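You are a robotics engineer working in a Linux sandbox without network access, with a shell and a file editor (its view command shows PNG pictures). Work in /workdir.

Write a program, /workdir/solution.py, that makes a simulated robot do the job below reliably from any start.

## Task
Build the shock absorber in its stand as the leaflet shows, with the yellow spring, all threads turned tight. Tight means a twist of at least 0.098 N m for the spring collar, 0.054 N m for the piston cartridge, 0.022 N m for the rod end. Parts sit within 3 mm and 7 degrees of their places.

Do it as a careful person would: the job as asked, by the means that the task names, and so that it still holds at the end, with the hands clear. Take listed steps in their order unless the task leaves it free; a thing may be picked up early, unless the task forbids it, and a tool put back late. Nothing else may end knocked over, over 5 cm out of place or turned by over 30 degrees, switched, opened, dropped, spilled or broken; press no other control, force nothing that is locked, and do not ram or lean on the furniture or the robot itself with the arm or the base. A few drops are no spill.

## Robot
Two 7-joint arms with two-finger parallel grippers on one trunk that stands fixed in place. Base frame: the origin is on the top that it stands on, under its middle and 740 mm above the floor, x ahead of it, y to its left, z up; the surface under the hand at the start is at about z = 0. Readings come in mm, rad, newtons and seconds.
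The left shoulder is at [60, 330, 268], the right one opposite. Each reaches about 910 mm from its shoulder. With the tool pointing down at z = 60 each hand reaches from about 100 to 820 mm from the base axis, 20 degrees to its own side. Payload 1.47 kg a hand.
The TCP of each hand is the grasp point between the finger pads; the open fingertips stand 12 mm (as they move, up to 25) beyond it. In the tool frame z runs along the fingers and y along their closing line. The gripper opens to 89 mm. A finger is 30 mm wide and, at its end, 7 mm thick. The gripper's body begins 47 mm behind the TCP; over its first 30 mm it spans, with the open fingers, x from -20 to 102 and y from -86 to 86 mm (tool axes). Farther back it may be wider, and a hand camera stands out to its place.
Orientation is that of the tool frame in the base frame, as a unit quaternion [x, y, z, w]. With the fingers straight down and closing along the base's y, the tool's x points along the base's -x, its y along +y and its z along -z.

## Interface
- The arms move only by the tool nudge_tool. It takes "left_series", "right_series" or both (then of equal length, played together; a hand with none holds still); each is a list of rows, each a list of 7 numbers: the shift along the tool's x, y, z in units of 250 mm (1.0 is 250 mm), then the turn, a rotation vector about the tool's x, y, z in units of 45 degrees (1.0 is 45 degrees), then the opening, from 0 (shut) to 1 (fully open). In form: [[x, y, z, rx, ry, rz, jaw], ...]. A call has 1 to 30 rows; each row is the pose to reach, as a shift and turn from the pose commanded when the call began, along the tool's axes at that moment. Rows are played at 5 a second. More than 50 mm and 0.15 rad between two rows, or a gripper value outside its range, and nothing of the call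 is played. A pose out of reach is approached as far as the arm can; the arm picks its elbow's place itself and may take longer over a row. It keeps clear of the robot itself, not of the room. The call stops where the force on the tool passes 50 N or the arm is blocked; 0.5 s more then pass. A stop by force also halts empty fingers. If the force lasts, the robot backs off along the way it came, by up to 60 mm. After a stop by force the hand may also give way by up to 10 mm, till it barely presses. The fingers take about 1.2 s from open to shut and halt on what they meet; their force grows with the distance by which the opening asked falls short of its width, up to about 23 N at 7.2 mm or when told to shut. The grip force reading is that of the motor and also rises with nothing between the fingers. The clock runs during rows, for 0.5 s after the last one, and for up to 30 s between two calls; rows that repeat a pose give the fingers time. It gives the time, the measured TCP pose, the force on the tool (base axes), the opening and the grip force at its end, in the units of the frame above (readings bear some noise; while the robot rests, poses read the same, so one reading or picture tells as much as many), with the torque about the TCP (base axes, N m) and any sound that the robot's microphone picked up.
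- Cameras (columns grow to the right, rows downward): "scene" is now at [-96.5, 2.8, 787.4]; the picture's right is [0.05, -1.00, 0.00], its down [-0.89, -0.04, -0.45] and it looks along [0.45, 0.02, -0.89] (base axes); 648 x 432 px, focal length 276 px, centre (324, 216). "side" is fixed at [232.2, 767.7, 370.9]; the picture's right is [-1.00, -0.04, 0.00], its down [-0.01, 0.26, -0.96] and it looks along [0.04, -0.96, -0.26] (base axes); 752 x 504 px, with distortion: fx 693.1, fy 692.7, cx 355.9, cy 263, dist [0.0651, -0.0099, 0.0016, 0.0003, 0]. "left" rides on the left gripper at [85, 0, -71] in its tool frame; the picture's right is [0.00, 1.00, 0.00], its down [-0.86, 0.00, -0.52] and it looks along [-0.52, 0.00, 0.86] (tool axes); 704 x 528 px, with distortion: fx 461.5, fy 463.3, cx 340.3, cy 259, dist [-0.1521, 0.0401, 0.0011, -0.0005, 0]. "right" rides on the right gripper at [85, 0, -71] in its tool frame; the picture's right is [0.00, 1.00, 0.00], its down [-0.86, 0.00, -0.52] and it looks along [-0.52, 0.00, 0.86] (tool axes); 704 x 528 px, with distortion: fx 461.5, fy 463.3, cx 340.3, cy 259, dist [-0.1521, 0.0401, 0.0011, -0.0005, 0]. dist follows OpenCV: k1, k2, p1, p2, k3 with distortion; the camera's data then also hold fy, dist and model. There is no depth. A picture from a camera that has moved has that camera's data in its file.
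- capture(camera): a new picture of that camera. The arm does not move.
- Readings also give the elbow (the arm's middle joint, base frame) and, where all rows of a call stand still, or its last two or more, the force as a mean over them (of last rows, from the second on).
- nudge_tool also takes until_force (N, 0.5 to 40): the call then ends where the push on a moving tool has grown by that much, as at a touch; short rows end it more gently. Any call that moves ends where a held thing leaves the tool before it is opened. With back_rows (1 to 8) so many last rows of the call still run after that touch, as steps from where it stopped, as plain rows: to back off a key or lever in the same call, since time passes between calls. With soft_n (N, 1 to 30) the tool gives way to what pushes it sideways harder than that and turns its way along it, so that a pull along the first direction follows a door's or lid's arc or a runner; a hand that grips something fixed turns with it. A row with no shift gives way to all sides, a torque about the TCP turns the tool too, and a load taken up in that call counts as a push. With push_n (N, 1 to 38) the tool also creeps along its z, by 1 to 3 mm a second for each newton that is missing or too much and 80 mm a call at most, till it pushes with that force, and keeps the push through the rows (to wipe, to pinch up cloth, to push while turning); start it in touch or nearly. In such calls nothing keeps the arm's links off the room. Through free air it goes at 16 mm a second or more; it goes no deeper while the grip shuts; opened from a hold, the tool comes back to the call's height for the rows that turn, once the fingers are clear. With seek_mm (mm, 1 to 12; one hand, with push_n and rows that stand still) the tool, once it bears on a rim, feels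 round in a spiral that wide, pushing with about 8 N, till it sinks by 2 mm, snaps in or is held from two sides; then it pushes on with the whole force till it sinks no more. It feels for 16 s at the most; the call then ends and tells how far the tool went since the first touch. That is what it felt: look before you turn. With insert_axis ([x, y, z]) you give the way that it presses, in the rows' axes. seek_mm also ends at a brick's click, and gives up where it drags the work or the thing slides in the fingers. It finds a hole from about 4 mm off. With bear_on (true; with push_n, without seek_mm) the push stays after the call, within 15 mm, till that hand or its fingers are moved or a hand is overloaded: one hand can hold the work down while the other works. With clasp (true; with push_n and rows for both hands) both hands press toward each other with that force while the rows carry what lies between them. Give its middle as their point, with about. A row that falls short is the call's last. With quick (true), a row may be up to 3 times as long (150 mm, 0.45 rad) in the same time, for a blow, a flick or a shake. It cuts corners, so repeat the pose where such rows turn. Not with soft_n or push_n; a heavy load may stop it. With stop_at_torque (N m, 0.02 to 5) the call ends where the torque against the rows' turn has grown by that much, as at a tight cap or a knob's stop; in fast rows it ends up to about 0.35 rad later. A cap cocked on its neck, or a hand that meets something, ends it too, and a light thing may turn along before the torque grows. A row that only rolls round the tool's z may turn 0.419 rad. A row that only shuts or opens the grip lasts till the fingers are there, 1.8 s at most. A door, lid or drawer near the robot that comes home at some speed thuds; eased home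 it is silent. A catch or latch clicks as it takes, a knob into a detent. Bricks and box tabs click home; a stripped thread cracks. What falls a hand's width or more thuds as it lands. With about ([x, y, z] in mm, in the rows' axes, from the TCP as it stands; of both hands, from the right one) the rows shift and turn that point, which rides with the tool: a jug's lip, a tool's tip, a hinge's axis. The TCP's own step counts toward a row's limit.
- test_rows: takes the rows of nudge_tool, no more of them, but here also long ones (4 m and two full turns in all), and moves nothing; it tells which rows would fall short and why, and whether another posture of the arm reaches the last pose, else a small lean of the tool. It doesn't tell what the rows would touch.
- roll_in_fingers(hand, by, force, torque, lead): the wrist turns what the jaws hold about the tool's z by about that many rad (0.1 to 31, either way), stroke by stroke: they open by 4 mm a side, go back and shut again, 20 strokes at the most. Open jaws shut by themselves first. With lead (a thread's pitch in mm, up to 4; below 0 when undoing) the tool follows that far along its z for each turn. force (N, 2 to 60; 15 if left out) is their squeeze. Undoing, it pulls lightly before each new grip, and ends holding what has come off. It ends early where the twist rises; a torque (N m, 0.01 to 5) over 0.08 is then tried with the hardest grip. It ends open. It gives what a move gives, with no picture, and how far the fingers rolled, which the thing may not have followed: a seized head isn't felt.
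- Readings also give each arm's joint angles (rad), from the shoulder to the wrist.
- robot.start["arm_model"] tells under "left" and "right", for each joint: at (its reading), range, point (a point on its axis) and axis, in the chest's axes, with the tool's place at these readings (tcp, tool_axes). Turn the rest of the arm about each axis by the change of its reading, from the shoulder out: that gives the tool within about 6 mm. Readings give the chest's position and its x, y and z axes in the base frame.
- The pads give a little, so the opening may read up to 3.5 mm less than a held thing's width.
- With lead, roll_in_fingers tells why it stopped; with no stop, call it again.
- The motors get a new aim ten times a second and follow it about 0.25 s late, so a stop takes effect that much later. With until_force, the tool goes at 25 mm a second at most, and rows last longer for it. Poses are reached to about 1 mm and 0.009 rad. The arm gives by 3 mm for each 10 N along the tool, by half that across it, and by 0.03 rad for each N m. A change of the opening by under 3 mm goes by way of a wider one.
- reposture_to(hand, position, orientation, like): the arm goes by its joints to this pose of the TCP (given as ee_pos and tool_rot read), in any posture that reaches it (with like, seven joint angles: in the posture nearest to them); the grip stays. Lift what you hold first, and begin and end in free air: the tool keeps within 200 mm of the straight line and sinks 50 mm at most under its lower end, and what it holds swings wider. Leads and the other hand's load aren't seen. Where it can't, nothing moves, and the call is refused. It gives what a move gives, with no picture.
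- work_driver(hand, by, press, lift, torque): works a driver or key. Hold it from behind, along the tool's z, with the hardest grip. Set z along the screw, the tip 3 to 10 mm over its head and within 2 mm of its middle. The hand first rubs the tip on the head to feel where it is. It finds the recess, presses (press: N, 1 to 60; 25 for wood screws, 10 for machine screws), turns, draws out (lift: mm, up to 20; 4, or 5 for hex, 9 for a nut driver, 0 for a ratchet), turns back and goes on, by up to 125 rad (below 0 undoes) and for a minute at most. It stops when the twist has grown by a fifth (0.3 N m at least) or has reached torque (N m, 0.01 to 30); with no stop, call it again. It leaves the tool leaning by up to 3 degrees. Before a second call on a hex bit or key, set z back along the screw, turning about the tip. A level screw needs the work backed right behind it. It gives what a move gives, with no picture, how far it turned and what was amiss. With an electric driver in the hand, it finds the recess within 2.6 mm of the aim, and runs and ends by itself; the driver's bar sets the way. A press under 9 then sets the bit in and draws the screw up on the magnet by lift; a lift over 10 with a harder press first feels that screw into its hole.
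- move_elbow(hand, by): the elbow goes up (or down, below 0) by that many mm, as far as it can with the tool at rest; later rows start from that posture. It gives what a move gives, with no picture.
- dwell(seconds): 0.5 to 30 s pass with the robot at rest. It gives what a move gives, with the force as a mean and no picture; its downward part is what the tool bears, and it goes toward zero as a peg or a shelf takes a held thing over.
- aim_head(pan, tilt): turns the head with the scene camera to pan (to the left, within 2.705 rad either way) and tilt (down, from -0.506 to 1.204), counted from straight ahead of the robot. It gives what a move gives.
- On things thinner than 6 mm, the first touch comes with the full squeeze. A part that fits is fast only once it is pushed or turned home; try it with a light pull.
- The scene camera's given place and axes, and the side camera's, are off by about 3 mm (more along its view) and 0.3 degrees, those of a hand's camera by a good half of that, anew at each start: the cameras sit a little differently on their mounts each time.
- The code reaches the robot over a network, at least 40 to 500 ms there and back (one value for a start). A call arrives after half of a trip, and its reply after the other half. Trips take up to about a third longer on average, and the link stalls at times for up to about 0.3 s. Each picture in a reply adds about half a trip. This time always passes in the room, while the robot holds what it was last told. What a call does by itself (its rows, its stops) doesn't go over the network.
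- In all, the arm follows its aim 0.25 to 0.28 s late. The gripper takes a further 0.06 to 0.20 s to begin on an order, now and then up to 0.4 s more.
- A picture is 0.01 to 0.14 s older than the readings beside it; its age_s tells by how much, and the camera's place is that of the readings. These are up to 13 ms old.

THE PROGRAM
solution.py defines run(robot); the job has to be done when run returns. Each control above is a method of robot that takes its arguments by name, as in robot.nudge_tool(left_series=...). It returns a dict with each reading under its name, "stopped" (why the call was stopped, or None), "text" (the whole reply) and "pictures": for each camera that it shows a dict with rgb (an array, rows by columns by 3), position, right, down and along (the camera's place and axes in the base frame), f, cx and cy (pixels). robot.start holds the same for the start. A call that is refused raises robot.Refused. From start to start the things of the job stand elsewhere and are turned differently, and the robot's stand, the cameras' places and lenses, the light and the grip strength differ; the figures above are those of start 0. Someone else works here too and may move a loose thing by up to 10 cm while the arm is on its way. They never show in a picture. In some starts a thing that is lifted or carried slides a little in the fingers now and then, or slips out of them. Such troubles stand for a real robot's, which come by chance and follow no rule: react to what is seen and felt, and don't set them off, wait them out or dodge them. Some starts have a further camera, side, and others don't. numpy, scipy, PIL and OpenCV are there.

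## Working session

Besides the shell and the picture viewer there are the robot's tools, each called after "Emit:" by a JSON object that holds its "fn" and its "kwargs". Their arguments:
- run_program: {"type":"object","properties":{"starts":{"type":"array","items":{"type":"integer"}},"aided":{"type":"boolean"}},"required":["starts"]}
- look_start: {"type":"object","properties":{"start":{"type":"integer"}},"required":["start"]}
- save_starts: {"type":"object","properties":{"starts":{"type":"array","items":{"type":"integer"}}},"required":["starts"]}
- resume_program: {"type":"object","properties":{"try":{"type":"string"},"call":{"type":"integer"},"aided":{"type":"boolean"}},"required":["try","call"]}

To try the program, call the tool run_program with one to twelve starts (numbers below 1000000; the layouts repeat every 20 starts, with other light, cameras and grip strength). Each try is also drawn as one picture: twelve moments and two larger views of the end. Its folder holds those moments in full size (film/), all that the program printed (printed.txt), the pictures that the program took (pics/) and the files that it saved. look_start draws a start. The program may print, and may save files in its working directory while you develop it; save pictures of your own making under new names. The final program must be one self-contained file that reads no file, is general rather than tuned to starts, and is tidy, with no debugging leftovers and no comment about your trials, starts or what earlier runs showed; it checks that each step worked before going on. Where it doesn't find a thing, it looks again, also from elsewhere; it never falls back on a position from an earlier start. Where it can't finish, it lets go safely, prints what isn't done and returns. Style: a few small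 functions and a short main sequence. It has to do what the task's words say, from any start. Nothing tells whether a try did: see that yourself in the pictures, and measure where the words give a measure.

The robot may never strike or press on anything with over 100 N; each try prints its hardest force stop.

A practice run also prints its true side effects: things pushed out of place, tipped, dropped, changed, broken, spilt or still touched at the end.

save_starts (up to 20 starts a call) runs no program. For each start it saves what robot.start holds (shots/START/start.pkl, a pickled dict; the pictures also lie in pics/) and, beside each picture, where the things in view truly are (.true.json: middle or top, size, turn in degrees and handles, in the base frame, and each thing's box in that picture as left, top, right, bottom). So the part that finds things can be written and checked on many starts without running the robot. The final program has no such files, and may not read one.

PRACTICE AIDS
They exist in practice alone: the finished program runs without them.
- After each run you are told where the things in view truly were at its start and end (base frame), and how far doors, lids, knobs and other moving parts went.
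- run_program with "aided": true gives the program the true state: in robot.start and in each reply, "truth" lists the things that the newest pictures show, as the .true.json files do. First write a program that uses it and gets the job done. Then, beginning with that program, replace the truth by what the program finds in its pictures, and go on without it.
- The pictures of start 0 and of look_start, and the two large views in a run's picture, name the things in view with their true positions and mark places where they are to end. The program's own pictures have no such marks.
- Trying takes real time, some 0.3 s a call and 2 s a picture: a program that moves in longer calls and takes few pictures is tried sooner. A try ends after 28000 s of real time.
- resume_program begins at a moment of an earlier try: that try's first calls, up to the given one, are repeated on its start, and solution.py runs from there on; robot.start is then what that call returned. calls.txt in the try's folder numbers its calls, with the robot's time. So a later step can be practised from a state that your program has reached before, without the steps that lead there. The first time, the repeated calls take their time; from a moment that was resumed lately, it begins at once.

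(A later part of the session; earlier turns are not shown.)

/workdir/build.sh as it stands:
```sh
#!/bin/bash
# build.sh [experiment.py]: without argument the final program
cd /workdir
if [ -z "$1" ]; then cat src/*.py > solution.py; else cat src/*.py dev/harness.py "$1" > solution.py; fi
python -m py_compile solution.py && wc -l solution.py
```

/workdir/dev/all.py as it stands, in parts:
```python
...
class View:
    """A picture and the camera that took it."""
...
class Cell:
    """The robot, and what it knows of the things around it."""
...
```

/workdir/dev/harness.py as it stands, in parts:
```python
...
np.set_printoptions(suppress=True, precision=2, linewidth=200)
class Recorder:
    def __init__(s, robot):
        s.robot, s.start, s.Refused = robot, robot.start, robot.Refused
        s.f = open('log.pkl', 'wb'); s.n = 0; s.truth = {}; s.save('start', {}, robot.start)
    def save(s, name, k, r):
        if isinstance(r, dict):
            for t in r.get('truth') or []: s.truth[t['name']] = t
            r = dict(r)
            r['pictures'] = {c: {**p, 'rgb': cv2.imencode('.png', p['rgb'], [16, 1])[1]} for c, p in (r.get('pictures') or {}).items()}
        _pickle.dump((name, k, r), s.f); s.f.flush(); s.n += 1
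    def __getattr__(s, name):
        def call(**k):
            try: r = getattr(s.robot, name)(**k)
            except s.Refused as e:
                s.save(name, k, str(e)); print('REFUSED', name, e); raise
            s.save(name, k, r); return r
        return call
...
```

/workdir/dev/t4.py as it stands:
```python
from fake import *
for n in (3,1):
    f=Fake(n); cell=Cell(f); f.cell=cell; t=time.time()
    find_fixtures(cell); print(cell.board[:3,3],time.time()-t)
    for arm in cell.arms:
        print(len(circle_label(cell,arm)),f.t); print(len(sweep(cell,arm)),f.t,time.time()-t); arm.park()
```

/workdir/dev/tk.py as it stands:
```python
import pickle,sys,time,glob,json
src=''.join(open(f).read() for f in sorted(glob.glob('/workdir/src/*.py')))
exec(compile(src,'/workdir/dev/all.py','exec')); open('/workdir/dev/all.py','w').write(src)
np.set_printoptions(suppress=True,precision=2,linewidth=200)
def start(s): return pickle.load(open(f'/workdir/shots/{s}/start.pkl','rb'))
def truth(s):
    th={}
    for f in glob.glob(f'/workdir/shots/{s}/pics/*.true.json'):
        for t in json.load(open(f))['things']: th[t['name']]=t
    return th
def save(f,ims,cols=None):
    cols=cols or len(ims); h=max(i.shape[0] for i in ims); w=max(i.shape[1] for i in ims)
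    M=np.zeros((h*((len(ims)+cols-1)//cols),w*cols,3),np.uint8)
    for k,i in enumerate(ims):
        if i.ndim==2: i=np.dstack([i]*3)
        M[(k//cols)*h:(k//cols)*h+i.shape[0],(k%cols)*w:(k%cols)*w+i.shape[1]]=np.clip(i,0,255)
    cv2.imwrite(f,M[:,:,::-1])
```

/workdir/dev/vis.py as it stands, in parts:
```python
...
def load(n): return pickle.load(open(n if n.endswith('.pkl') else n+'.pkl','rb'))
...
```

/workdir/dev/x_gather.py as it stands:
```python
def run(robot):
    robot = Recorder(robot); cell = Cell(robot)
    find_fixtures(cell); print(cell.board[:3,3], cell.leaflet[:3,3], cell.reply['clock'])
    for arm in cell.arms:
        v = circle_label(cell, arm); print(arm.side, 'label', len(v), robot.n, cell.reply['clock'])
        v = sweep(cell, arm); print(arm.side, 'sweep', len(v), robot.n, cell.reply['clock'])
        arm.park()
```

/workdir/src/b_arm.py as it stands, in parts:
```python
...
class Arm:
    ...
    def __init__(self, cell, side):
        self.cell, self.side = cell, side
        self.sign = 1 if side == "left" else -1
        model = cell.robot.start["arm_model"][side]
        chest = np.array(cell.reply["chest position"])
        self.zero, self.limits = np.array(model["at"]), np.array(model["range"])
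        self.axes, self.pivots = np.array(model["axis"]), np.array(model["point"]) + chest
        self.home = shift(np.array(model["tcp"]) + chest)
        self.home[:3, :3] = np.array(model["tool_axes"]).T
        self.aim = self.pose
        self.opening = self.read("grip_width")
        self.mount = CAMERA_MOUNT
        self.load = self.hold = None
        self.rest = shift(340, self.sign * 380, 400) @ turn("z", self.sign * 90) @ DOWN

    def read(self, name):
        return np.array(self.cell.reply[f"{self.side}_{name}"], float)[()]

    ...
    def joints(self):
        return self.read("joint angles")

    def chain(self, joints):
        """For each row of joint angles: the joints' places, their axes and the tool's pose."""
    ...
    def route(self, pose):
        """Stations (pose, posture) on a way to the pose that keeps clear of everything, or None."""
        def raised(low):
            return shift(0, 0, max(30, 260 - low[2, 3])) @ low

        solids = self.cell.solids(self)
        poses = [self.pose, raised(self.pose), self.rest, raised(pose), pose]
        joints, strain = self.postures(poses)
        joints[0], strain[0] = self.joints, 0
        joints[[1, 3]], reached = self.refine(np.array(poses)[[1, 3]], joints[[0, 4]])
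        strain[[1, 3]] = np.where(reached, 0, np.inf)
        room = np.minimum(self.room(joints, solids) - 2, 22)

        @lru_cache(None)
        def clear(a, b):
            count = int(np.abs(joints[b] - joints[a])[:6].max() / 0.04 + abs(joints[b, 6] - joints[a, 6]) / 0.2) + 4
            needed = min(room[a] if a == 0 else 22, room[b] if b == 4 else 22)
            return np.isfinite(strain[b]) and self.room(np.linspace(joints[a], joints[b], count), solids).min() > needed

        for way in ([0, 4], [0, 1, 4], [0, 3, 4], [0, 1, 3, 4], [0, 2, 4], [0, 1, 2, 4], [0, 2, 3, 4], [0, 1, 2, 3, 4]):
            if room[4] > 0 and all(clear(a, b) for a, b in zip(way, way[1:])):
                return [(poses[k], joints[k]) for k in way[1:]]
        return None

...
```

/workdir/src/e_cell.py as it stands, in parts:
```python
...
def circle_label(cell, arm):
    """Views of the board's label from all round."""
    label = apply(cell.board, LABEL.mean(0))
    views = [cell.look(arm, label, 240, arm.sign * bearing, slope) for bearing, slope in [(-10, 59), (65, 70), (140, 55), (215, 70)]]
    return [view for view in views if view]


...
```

```bash
cd /workdir && python - <<'E'
s=open('src/b_arm.py').read()
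s=s.replace('''        room = np.minimum(self.room(joints, solids) - 2, 22)
''','''        joints[2, 6] = (joints[0, 6] + joints[4, 6]) / 2
        poses[2] = self.chain(joints[2:3])[2][0]
        room = np.minimum(self.room(joints, solids) - 3, 15)
''').replace("min(room[a] if a == 0 else 22, room[b] if b == 4 else 22)","min(room[a] if a == 0 else 15, room[b] if b == 4 else 15)")
open('src/b_arm.py','w').write(s)
E
cd dev && python t4.py | head -32; cd .. && ./build.sh dev/x_gather.py
```

```text
   go left [340. 380. 400.] [-0.1 -0.6 -0.   2.1 -0.   1.7 -1.7] 4.4
   go right [ 340. -380.  400.] [-0.1 -0.6 -0.   2.1 -0.   1.7 -1.7] 0.9
[221.7  16.4   0. ] 1.4014861583709717
   go left [133.  16. 149.] [ 1.2 -0.3 -0.   2.6  0.3  1.  -2.3] 1.3
   go left [131.   5. 149.] [ 1.3 -0.5 -0.   2.8  0.2  0.7 -0.8] 1.4
   go left [172. -15. 141.] [ 1.2 -0.2  0.   2.5  0.   0.9  0.5] 1.3
   go left [146.  23. 149.] [ 1.4 -0.3  0.   2.6 -0.2  1.   2.1] 1.6
4 30.247855707821895
   go left [340. 380. 400.] [-0.1 -0.6 -0.   2.1 -0.   1.7  2. ] 1.5
   go left [234. 266. 238.] [ 0.4 -1.1  0.1  2.8 -0.   1.5  1.8] 0.7
   go left [340. 380. 400.] [-0.1 -0.6 -0.   2.1 -0.   1.7  1.5] 0.7
   go left [209.  36. 235.] [ 1.1 -0.5  0.   2.5 -0.1  1.1  1.2] 1.2
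   go left [340. 380. 400.] [-0.1 -0.6 -0.   2.1 -0.   1.7 -0.1] 1.2
   go left [179. 183. 245.] [ 0.2 -1.5 -0.   3.   0.5  1.5 -1.3] 1.2
   go left [256. 186. 245.] [ 0.5 -0.7 -0.   2.6  0.2  1.4 -2.2] 0.8
   go left [221.  30. 238.] [ 1.  -0.4 -0.   2.4  0.1  1.2 -2.1] 0.5
5 56.81007001888838 5.42389702796936
   go left [340. 380. 400.] [-0.1 -0.6 -0.   2.1 -0.   1.7 -1.7] 1.2
   go right [102.  -4. 144.] [ 1.5 -0.4 -0.   2.7 -0.   0.8 -2.2] 1.6
   go right [ 340. -380.  400.] [-0.1 -0.6 -0.   2.1 -0.   1.7 -1.5] 1.6
   go right [131.  27. 149.] [ 1.3 -0.3 -0.   2.7  0.2  0.7 -0.8] 1.5
   go right [172.  46. 141.] [ 1.3 -0.1  0.   2.4  0.   0.9  0.5] 1.4
   go right [146.   9. 149.] [ 1.4 -0.2  0.   2.5 -0.2  0.9  2.2] 1.6
4 82.55707871064503
   go right [ 340. -380.  400.] [-0.1 -0.6 -0.   2.1 -0.   1.7  2.1] 1.5
   go right [ 234. -234.  238.] [ 0.5 -1.   0.1  2.7 -0.   1.4  2. ] 0.7
   go right [ 340. -380.  400.] [-0.1 -0.6 -0.   2.1 -0.   1.7  2. ] 0.7
   go right [145.  -9. 248.] [ 1.5 -0.4  0.   2.4 -0.3  1.3  2. ] 1.6
   go right [210. -29. 231.] [ 1.1 -0.5 -0.   2.5  0.   1.1 -0.1] 2.1
   go right [ 256. -153.  245.] [ 0.6 -0.7 -0.   2.6  0.2  1.3 -2.1] 2.0
   go right [221.   3. 238.] [ 1.1 -0.3 -0.   2.3  0.1  1.2 -2. ] 0.5
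5 110.40867304002377 9.627395153045654
562 solution.py
```

Emit:
{"fn": "run_program", "kwargs": {"starts": [3,1], "aided": true}}

```text
start 3: the program ran to its end; ended at 99 s after 66 calls; force stops 0; side effects: none; picture: runs/009_start3/film.png
truly, at the start (base frame, mm): shock body middle [174.0, 126.0, 47.0], turned -90.0 degrees; bump stop middle [332.0, -49.0, 7.0], turned 93.0 degrees; yellow spring middle [70.0, -67.0, 39.0], turned 137.0 degrees; spring cup middle [135.0, -175.0, 15.0], turned -115.0 degrees; spring collar middle [290.0, 259.0, 12.0], turned 117.0 degrees; piston cartridge middle [127.0, 115.0, 43.0], turned 59.0 degrees; rod end middle [223.0, 272.0, 5.0], turned 172.0 degrees; shock leaflet middle [464.0, -87.0, 133.0], turned -88.0 degrees; shock board middle [219.0, 16.0, 12.0], turned -90.0 degrees; shock stand middle [189.0, 16.0, 21.0], turned -90.0 degrees; green spring middle [259.0, -169.0, 48.0], turned -90.0 degrees; blue t-shirt middle [472.0, 784.0, 30.0], its own corners (two of the hem, then the upper outer ends) [[550.0, 698.0, 25.0], [564.0, 743.0, 30.0], [521.0, 907.0, 21.0], [549.0, 770.0, 73.0]], the middle of its top edge [428.0, 840.0, 13.0], 20% lying open; folded blue t-shirt middle [214.0, 765.0, 31.0], turned -89.0 degrees; folded blue t-shirt middle [222.0, 769.0, 10.0], turned -91.0 degrees
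truly, at the end (base frame, mm): shock body middle [174.0, 126.0, 47.0], turned -90.0 degrees; bump stop middle [332.0, -49.0, 7.0], turned 93.0 degrees; yellow spring middle [70.0, -67.0, 39.0], turned 137.0 degrees; spring cup middle [135.0, -175.0, 15.0], turned -115.0 degrees; spring collar middle [290.0, 259.0, 12.0], turned 117.0 degrees; piston cartridge middle [127.0, 115.0, 43.0], turned 59.0 degrees; rod end middle [223.0, 272.0, 5.0], turned 172.0 degrees; green spring middle [259.0, -169.0, 48.0], turned -90.0 degrees; shock leaflet middle [464.0, -87.0, 133.0], turned -88.0 degrees
[221.7  16.4   0. ] [374.19 -97.35   0.  ] 9.3
left label 4 17 26.1
left sweep 5 35 50.9
right label 4 49 72.1
right sweep 5 66 96.6

start 1: the program ran to its end; ended at 80 s after 60 calls; force stops 0; side effects: none; picture: runs/009_start1/film.png
truly, at the start (base frame, mm): shock body middle [274.0, -24.0, 47.0], turned -90.0 degrees; bump stop middle [398.0, 45.0, 14.0], turned -127.0 degrees; yellow spring middle [176.0, -85.0, 13.0], turned 91.0 degrees; spring cup middle [214.0, -153.0, 12.0], turned -122.0 degrees; spring collar middle [398.0, 97.0, 13.0], turned -65.0 degrees; piston cartridge middle [341.0, -247.0, 43.0], turned 37.0 degrees; rod end middle [386.0, -280.0, 22.0], turned 77.0 degrees; green spring middle [359.0, -319.0, 48.0], turned -90.0 degrees; shock leaflet middle [596.0, -160.0, 133.0], turned -86.0 degrees; shock stand middle [289.0, -134.0, 21.0], turned -90.0 degrees; shock board middle [319.0, -134.0, 12.0], turned -90.0 degrees
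truly, at the end (base frame, mm): shock body middle [274.0, -24.0, 47.0], turned -90.0 degrees; bump stop middle [398.0, 45.0, 14.0], turned -127.0 degrees; yellow spring middle [176.0, -85.0, 13.0], turned 91.0 degrees; spring cup middle [214.0, -153.0, 12.0], turned -122.0 degrees; spring collar middle [398.0, 97.0, 13.0], turned -65.0 degrees; piston cartridge middle [341.0, -247.0, 43.0], turned 37.0 degrees; rod end middle [386.0, -280.0, 22.0], turned 77.0 degrees; green spring middle [359.0, -319.0, 48.0], turned -90.0 degrees; folded blue t-shirt middle [314.0, 615.0, 31.0], turned -89.0 degrees
[ 327.7 -136.9    0. ] [ 512.2  -169.35    0.  ] 9.4
left label 4 17 25.5
left sweep 5 32 42.6
right label 4 45 60.0
right sweep 5 60 78.0
```

```bash
cd /workdir && cat >> dev/tk.py <<'E'
def rundir(r):
    return sorted(glob.glob('/workdir/runs/*'),key=lambda p:(int(p.split('/')[-1].split('_')[0]),p))[-1] if r=='-' else sorted(glob.glob(f'/workdir/runs/{r}*'))[0]
def readlog(r):
    out=[]; f=open(rundir(r)+'/log.pkl','rb')
    while True:
        try: out.append(pickle.load(f))
        except EOFError: return out
def decode(r):
    if not isinstance(r,dict): return r
    r=dict(r); r['pictures']={c:{**p,'rgb':cv2.imdecode(p['rgb'],1)} for c,p in r['pictures'].items()}; return r
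class Stub:
    class Refused(Exception): pass
    def __init__(s,r): s.start=r
def logcell(log):
    return Cell(Stub(decode(log[0][2])))
def logview(cell,log,k):
    name,kw,r=log[k]; cell.reply={**cell.reply,**decode(r)}; c=kw['camera']
    for a in cell.arms: a.opening=a.read('grip_width')
    v=View(cell.reply['pictures'][c],{a.side:a for a in cell.arms}.get(c)); v.k=k; return v
def logviews(cell,log,lo=0,hi=10**9):
    return [logview(cell,log,k) for k,(n,kw,r) in enumerate(log) if n=='capture' and lo<=k<=hi]
def logtruth(log,hi=10**9):
    th={}
    for n,kw,r in log[:hi]:
        if isinstance(r,dict):
            for t in r.get('truth') or []: th[t['name']]=t
    return th
E
cd dev && cat > t5.py <<'E'
from tk import *
log=readlog('009_start3'); cell=logcell(log); vs=logviews(cell,log)[1:]
save('m.png',[cv2.resize(v.rgb[::-1,::-1]*1.2,None,fx=.55,fy=.55,interpolation=cv2.INTER_AREA) for v in vs],5)
E
python t5.py
```

```text
(no output)
```

View /workdir/dev/m.png

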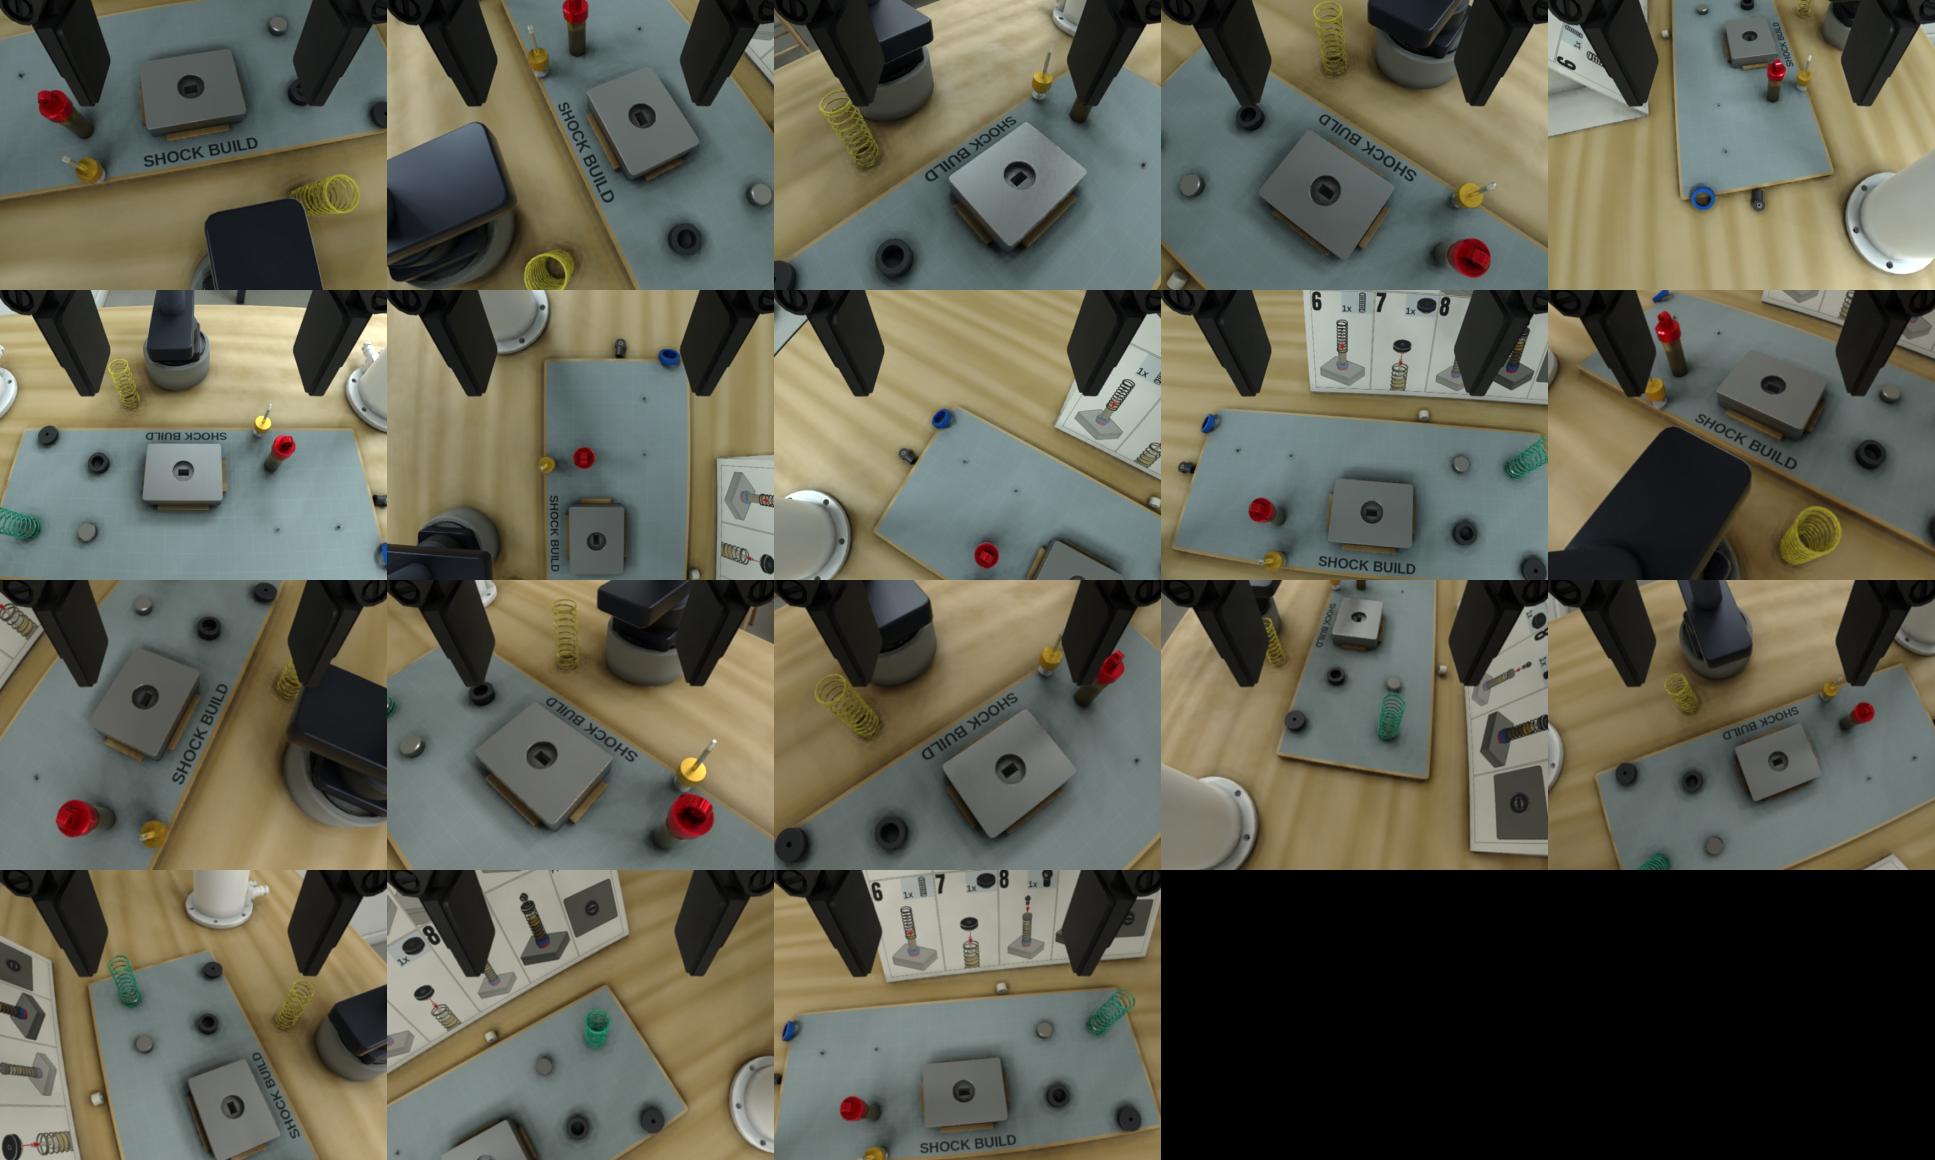

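```bash
cd /workdir && sed -i 's/\[(-10, 59), (65, 70), (140, 55), (215, 70)\]/[(-10, 55), (65, 62), (140, 75), (215, 72)]/' src/e_cell.py && ./build.sh dev/x_gather.py
```

```text
562 solution.py
```

Emit:
{"fn": "run_program", "kwargs": {"starts": [0,2,4,5,6,7,8,9,10], "aided": true}}

```text
start 0: the program ran to its end; ended at 90 s after 61 calls; force stops 0; side effects: none; picture: runs/010_start0/film.png
truly, at the start (base frame, mm): shock body middle [274.0, 26.0, 47.0], turned -90.0 degrees; bump stop middle [395.0, -274.0, 14.0], turned -87.0 degrees; yellow spring middle [438.0, 120.0, 39.0], turned 171.0 degrees; spring cup middle [427.0, -175.0, 10.0], turned 104.0 degrees; spring collar middle [186.0, -177.0, 4.0], turned 116.0 degrees; piston cartridge middle [401.0, -235.0, 43.0], turned 123.0 degrees; rod end middle [391.0, 168.0, 13.0], turned 89.0 degrees; shock leaflet middle [607.0, -146.0, 133.0], turned -94.0 degrees; green spring middle [359.0, -269.0, 48.0], turned -90.0 degrees; shock stand middle [289.0, -84.0, 21.0], turned -90.0 degrees; shock board middle [319.0, -84.0, 12.0], turned -90.0 degrees
truly, at the end (base frame, mm): shock body middle [274.0, 26.0, 47.0], turned -90.0 degrees; bump stop middle [395.0, -274.0, 14.0], turned -87.0 degrees; yellow spring middle [438.0, 120.0, 39.0], turned 171.0 degrees; spring cup middle [427.0, -175.0, 10.0], turned 104.0 degrees; spring collar middle [186.0, -177.0, 4.0], turned 116.0 degrees; piston cartridge middle [401.0, -235.0, 43.0], turned 123.0 degrees; rod end middle [391.0, 168.0, 13.0], turned 89.0 degrees; green spring middle [359.0, -269.0, 48.0], turned -90.0 degrees
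[316.  -76.3   0. ] [ 508.5  -131.15    0.  ] 6.3
left label 4 17 24.2
left sweep 5 32 45.2
right label 4 45 65.0
right sweep 5 61 86.4

start 2: the program ran to its end; ended at 89 s after 60 calls; force stops 0; side effects: none; picture: runs/010_start2/film.png
truly, at the start (base frame, mm): shock body middle [274.0, -24.0, 47.0], turned -90.0 degrees; bump stop middle [335.0, -205.0, 14.0], turned 163.0 degrees; yellow spring middle [202.0, -162.0, 39.0], turned -71.0 degrees; spring cup middle [184.0, -248.0, 6.0], turned 21.0 degrees; spring collar middle [403.0, 92.0, 13.0], turned -129.0 degrees; piston cartridge middle [244.0, 74.0, 43.0], turned 19.0 degrees; rod end middle [229.0, -75.0, 22.0], turned 4.0 degrees; green spring middle [359.0, -319.0, 48.0], turned -90.0 degrees; shock stand middle [289.0, -134.0, 21.0], turned -90.0 degrees; shock board middle [319.0, -134.0, 12.0], turned -90.0 degrees; shock leaflet middle [596.0, -119.0, 133.0], turned -99.0 degrees
truly, at the end (base frame, mm): shock body middle [274.0, -24.0, 47.0], turned -90.0 degrees; bump stop middle [335.0, -205.0, 14.0], turned 163.0 degrees; yellow spring middle [202.0, -162.0, 39.0], turned -71.0 degrees; spring cup middle [184.0, -248.0, 6.0], turned 21.0 degrees; spring collar middle [403.0, 92.0, 13.0], turned -129.0 degrees; piston cartridge middle [244.0, 74.0, 43.0], turned 19.0 degrees; rod end middle [229.0, -75.0, 22.0], turned 4.0 degrees; green spring middle [359.0, -319.0, 48.0], turned -90.0 degrees; folded blue t-shirt middle [313.0, 615.0, 31.0], turned -89.0 degrees
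[ 319.7 -128.6    0. ] [500.19 -99.35   0.  ] 6.2
left label 4 17 24.3
left sweep 5 32 45.4
right label 4 45 65.5
right sweep 5 60 86.0

start 4: the program ran to its end; ended at 85 s after 60 calls; force stops 0; side effects: none; picture: runs/010_start4/film.png
truly, at the start (base frame, mm): shock body middle [274.0, -24.0, 47.0], turned -90.0 degrees; bump stop middle [320.0, -353.0, 14.0], turned 92.0 degrees; yellow spring middle [405.0, 64.0, 48.0], turned 10.0 degrees; spring cup middle [163.0, -186.0, 6.0], turned 153.0 degrees; spring collar middle [376.0, -41.0, 13.0], turned 177.0 degrees; piston cartridge middle [286.0, -64.0, 43.0], turned -165.0 degrees; rod end middle [319.0, 121.0, 5.0], turned -12.0 degrees; shock stand middle [289.0, -134.0, 21.0], turned -90.0 degrees; green spring middle [359.0, -319.0, 48.0], turned -90.0 degrees; shock board middle [319.0, -134.0, 12.0], turned -90.0 degrees; shock leaflet middle [593.0, -204.0, 133.0], turned -78.0 degrees
truly, at the end (base frame, mm): shock body middle [274.0, -24.0, 47.0], turned -90.0 degrees; bump stop middle [320.0, -353.0, 14.0], turned 92.0 degrees; yellow spring middle [405.0, 64.0, 48.0], turned 10.0 degrees; spring cup middle [163.0, -186.0, 6.0], turned 153.0 degrees; spring collar middle [376.0, -41.0, 13.0], turned 177.0 degrees; piston cartridge middle [286.0, -64.0, 43.0], turned -165.0 degrees; rod end middle [319.0, 121.0, 5.0], turned -12.0 degrees; green spring middle [359.0, -319.0, 48.0], turned -90.0 degrees; shock leaflet middle [593.0, -204.0, 133.0], turned -78.0 degrees; folded blue t-shirt middle [314.0, 615.0, 31.0], turned -89.0 degrees
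[ 319.7 -127.9    0. ] [ 503.2  -225.35    0.  ] 6.0
left label 4 17 23.1
left sweep 5 32 43.1
right label 4 45 62.8
right sweep 5 60 82.4

start 5: the program crashed; ended at 50 s after 34 calls; force stops 0; side effects: none; picture: runs/010_start5/film.png
truly, at the start (base frame, mm): shock body middle [224.0, -24.0, 47.0], turned -90.0 degrees; bump stop middle [145.0, 34.0, 5.0], turned -56.0 degrees; yellow spring middle [117.0, -217.0, 39.0], turned -15.0 degrees; spring cup middle [359.0, -190.0, 15.0], turned 34.0 degrees; spring collar middle [215.0, -294.0, 13.0], turned -112.0 degrees; piston cartridge middle [394.0, -78.0, 34.0], turned -155.0 degrees; rod end middle [146.0, 97.0, 13.0], turned 154.0 degrees; shock leaflet middle [547.0, -59.0, 133.0], turned -94.0 degrees; green spring middle [309.0, -319.0, 48.0], turned -90.0 degrees; shock board middle [269.0, -134.0, 12.0], turned -90.0 degrees; shock stand middle [239.0, -134.0, 21.0], turned -90.0 degrees
truly, at the end (base frame, mm): shock body middle [224.0, -24.0, 47.0], turned -90.0 degrees; bump stop middle [145.0, 34.0, 5.0], turned -56.0 degrees; yellow spring middle [117.0, -217.0, 39.0], turned -15.0 degrees; spring cup middle [359.0, -190.0, 15.0], turned 34.0 degrees; spring collar middle [215.0, -294.0, 13.0], turned -112.0 degrees; piston cartridge middle [394.0, -78.0, 34.0], turned -155.0 degrees; rod end middle [146.0, 97.0, 13.0], turned 154.0 degrees; shock stand middle [239.0, -134.0, 21.0], turned -90.0 degrees; shock board middle [269.0, -134.0, 12.0], turned -90.0 degrees; green spring middle [309.0, -319.0, 48.0], turned -90.0 degrees; shock leaflet middle [547.0, -59.0, 133.0], turned -94.0 degrees; folded blue t-shirt middle [264.0, 615.0, 31.0], turned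 -89.0 degrees
[ 269.4 -134.6    0. ] [453.9  -55.75   0.  ] 8.8
left label 4 17 24.6
left sweep 5 32 44.4
REFUSED nudge_tool 1.001123595505618 is not a number from 0 to 1
Traceback (most recent call last):
  File "solution.py", line 452, in call
    self.reply = {**self.reply, **getattr(self.robot, name)(**arguments)}
                                  ~~~~~~~~~~~~~~~~~~~~~~~~~^^^^^^^^^^^^^
  File "solution.py", line 546, in call
    try: r = getattr(s.robot, name)(**k)
             ~~~~~~~~~~~~~~~~~~~~~~^^^^^
Refused: 1.001123595505618 is not a number from 0 to 1

During handling of the above exception, another exception occurred:

Traceback (most recent call last):
  File "solution.py", line 560, in run
    v = circle_label(cell, arm); print(arm.side, 'label', len(v), robot.n, cell.reply['clock'])
  File "solution.py", line 518, in circle_label
    views = [cell.look(arm, label, 240, arm.sign * bearing, slope) for bearing, slope in [(-10, 55), (65, 62), (140, 75), (215, 72)]]
             ~~~~~~~~~^^^^^^^^^^^^^^^^^^^^^^^^^^^^^^^^^^^^^^^^^^^^
  File "solution.py", line 495, in look
    arm.slide(pose)
    ~~~~~~~~~^^^^^^
  File "solution.py", line 218, in slide
    reply = self.cell.call("nudge_tool", **{self.side + "_series": np.array(rows).tolist()}, **options)
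  File "solution.py", line 454, in call
    raise Trouble(f"{name} was refused: {refusal}")
<run_path>.Trouble: nudge_tool was refused: 1.001123595505618 is not a number from 0 to 1

start 6: the program ran to its end; ended at 81 s after 61 calls; force stops 0; side effects: none; picture: runs/010_start6/film.png
truly, at the start (base frame, mm): shock body middle [274.0, 76.0, 47.0], turned -90.0 degrees; bump stop middle [408.0, 55.0, 14.0], turned -172.0 degrees; yellow spring middle [440.0, -33.0, 39.0], turned 176.0 degrees; spring cup middle [101.0, -96.0, 6.0], turned 165.0 degrees; spring collar middle [399.0, 153.0, 13.0], turned -121.0 degrees; piston cartridge middle [271.0, 38.0, 43.0], turned -21.0 degrees; rod end middle [237.0, 94.0, 22.0], turned -50.0 degrees; green spring middle [359.0, -219.0, 48.0], turned -90.0 degrees; shock leaflet middle [602.0, -83.0, 133.0], turned -85.0 degrees; shock stand middle [289.0, -34.0, 21.0], turned -90.0 degrees; shock board middle [319.0, -34.0, 12.0], turned -90.0 degrees
truly, at the end (base frame, mm): shock body middle [274.0, 76.0, 47.0], turned -90.0 degrees; bump stop middle [408.0, 55.0, 14.0], turned -172.0 degrees; yellow spring middle [440.0, -33.0, 39.0], turned 176.0 degrees; spring cup middle [101.0, -96.0, 6.0], turned 165.0 degrees; spring collar middle [399.0, 153.0, 13.0], turned -121.0 degrees; piston cartridge middle [271.0, 38.0, 43.0], turned -21.0 degrees; rod end middle [237.0, 94.0, 22.0], turned -50.0 degrees; green spring middle [359.0, -219.0, 48.0], turned -90.0 degrees
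[322.  -27.6   0. ] [513.5  -87.75   0.  ] 6.5
left label 4 17 22.1
left sweep 5 33 42.6
right label 4 46 59.6
right sweep 5 61 78.1

start 7: the program ran to its end; ended at 93 s after 62 calls; force stops 0; side effects: none; picture: runs/010_start7/film.png
truly, at the start (base frame, mm): shock body middle [224.0, 126.0, 47.0], turned -90.0 degrees; bump stop middle [346.0, 129.0, 14.0], turned 30.0 degrees; yellow spring middle [106.0, -60.0, 39.0], turned -26.0 degrees; spring cup middle [144.0, 13.0, 6.0], turned -38.0 degrees; spring collar middle [362.0, 2.0, 13.0], turned -167.0 degrees; piston cartridge middle [309.0, -56.0, 43.0], turned 78.0 degrees; rod end middle [332.0, 180.0, 22.0], turned -56.0 degrees; shock leaflet middle [543.0, 24.0, 133.0], turned -79.0 degrees; green spring middle [309.0, -169.0, 48.0], turned -90.0 degrees; shock board middle [269.0, 16.0, 12.0], turned -90.0 degrees; shock stand middle [239.0, 16.0, 21.0], turned -90.0 degrees
truly, at the end (base frame, mm): shock body middle [224.0, 126.0, 47.0], turned -90.0 degrees; bump stop middle [346.0, 129.0, 14.0], turned 30.0 degrees; yellow spring middle [106.0, -60.0, 39.0], turned -26.0 degrees; spring cup middle [144.0, 13.0, 6.0], turned -38.0 degrees; spring collar middle [362.0, 2.0, 13.0], turned -167.0 degrees; piston cartridge middle [309.0, -56.0, 43.0], turned 78.0 degrees; rod end middle [332.0, 180.0, 22.0], turned -56.0 degrees; green spring middle [309.0, -169.0, 48.0], turned -90.0 degrees
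[267.4   7.    0. ] [449.9   -4.15   0.  ] 5.8
left label 4 17 23.2
left sweep 5 33 45.6
right label 4 46 64.8
right sweep 5 62 89.2

start 8: the program ran to its end; ended at 84 s after 61 calls; force stops 0; side effects: none; picture: runs/010_start8/film.png
truly, at the start (base frame, mm): shock body middle [274.0, 176.0, 47.0], turned -90.0 degrees; bump stop middle [434.0, 85.0, 5.0], turned 158.0 degrees; yellow spring middle [169.0, -28.0, 13.0], turned -97.0 degrees; spring cup middle [289.0, -154.0, 15.0], turned -164.0 degrees; spring collar middle [216.0, 86.0, 12.0], turned 31.0 degrees; piston cartridge middle [313.0, -95.0, 43.0], turned -125.0 degrees; rod end middle [339.0, 161.0, 22.0], turned -129.0 degrees; green spring middle [359.0, -119.0, 48.0], turned -90.0 degrees; shock leaflet middle [561.0, 144.0, 133.0], turned -92.0 degrees; shock board middle [319.0, 66.0, 12.0], turned -90.0 degrees; shock stand middle [289.0, 66.0, 21.0], turned -90.0 degrees
truly, at the end (base frame, mm): shock body middle [274.0, 176.0, 47.0], turned -90.0 degrees; bump stop middle [434.0, 85.0, 5.0], turned 158.0 degrees; yellow spring middle [169.0, -28.0, 13.0], turned -97.0 degrees; spring cup middle [289.0, -154.0, 15.0], turned -164.0 degrees; spring collar middle [216.0, 86.0, 12.0], turned 31.0 degrees; piston cartridge middle [313.0, -95.0, 43.0], turned -125.0 degrees; rod end middle [339.0, 161.0, 22.0], turned -129.0 degrees; green spring middle [359.0, -119.0, 48.0], turned -90.0 degrees; shock leaflet middle [561.0, 144.0, 133.0], turned -92.0 degrees
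[322.7  62.1   0. ] [469.2  142.95   0.  ] 5.5
left label 4 17 21.8
left sweep 5 33 42.0
right label 4 46 59.6
right sweep 5 61 80.9

start 9: the program ran to its end; ended at 82 s after 60 calls; force stops 0; side effects: none; picture: runs/010_start9/film.png
truly, at the start (base frame, mm): shock body middle [274.0, -24.0, 47.0], turned -90.0 degrees; bump stop middle [448.0, -19.0, 5.0], turned 0.0 degrees; yellow spring middle [278.0, 67.0, 48.0], turned -87.0 degrees; spring cup middle [208.0, -13.0, 8.0], turned -30.0 degrees; spring collar middle [356.0, 114.0, 10.0], turned -37.0 degrees; piston cartridge middle [326.0, 18.0, 43.0], turned 72.0 degrees; rod end middle [211.0, 92.0, 13.0], turned 66.0 degrees; shock stand middle [289.0, -134.0, 21.0], turned -90.0 degrees; green spring middle [359.0, -319.0, 48.0], turned -90.0 degrees; shock board middle [319.0, -134.0, 12.0], turned -90.0 degrees; shock leaflet middle [607.0, -81.0, 133.0], turned -100.0 degrees
truly, at the end (base frame, mm): shock body middle [274.0, -24.0, 47.0], turned -90.0 degrees; bump stop middle [448.0, -19.0, 5.0], turned 0.0 degrees; yellow spring middle [278.0, 67.0, 48.0], turned -87.0 degrees; spring cup middle [208.0, -13.0, 8.0], turned -30.0 degrees; spring collar middle [356.0, 114.0, 10.0], turned -37.0 degrees; piston cartridge middle [326.0, 18.0, 43.0], turned 72.0 degrees; rod end middle [211.0, 92.0, 13.0], turned 66.0 degrees; green spring middle [359.0, -319.0, 48.0], turned -90.0 degrees; folded blue t-shirt middle [313.0, 615.0, 31.0], turned -89.0 degrees
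[ 316. -136.    0.] [510.5  -67.85   0.  ] 5.7
left label 4 17 22.4
left sweep 5 32 42.3
right label 4 45 60.1
right sweep 5 60 79.2

start 10: the program ran to its end; ended at 83 s after 61 calls; force stops 0; side effects: none; picture: runs/010_start10/film.png
truly, at the start (base frame, mm): shock body middle [274.0, 76.0, 47.0], turned -90.0 degrees; bump stop middle [404.0, -160.0, 14.0], turned -126.0 degrees; yellow spring middle [471.0, 13.0, 13.0], turned -92.0 degrees; spring cup middle [427.0, -84.0, 10.0], turned 56.0 degrees; spring collar middle [183.0, 142.0, 4.0], turned 2.0 degrees; piston cartridge middle [357.0, -260.0, 43.0], turned -129.0 degrees; rod end middle [436.0, 97.0, 5.0], turned 78.0 degrees; green spring middle [359.0, -219.0, 48.0], turned -90.0 degrees; shock stand middle [289.0, -34.0, 21.0], turned -90.0 degrees; shock board middle [319.0, -34.0, 12.0], turned -90.0 degrees; shock leaflet middle [603.0, -79.0, 133.0], turned -103.0 degrees
truly, at the end (base frame, mm): shock body middle [274.0, 76.0, 47.0], turned -90.0 degrees; bump stop middle [404.0, -160.0, 14.0], turned -126.0 degrees; yellow spring middle [471.0, 13.0, 13.0], turned -92.0 degrees; spring cup middle [427.0, -84.0, 10.0], turned 56.0 degrees; spring collar middle [183.0, 142.0, 4.0], turned 2.0 degrees; piston cartridge middle [357.0, -260.0, 43.0], turned -129.0 degrees; rod end middle [436.0, 97.0, 5.0], turned 78.0 degrees; green spring middle [359.0, -219.0, 48.0], turned -90.0 degrees
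[319. -32.   0.] [510.5  -58.15   0.  ] 5.6
left label 4 17 22.5
left sweep 5 33 42.9
right label 4 46 61.1
right sweep 5 61 79.5
```

```bash
cd /workdir && sed -i 's/self.opening = self.read("grip_width")/self.opening = min(self.read("grip_width"), FULL_OPENING)/' src/b_arm.py && python - <<'E'
s=open('dev/harness.py').read()
s=s.replace("class Recorder:","""_out = open('out.txt', 'w'); say = print
def print(*a, **k): say(*a, **k, file=_out); _out.flush()
class Recorder:""")
open('dev/harness.py','w').write(s)
E
./build.sh dev/x_gather.py; rm -rf runs/010_start5
```

```text
564 solution.py
```

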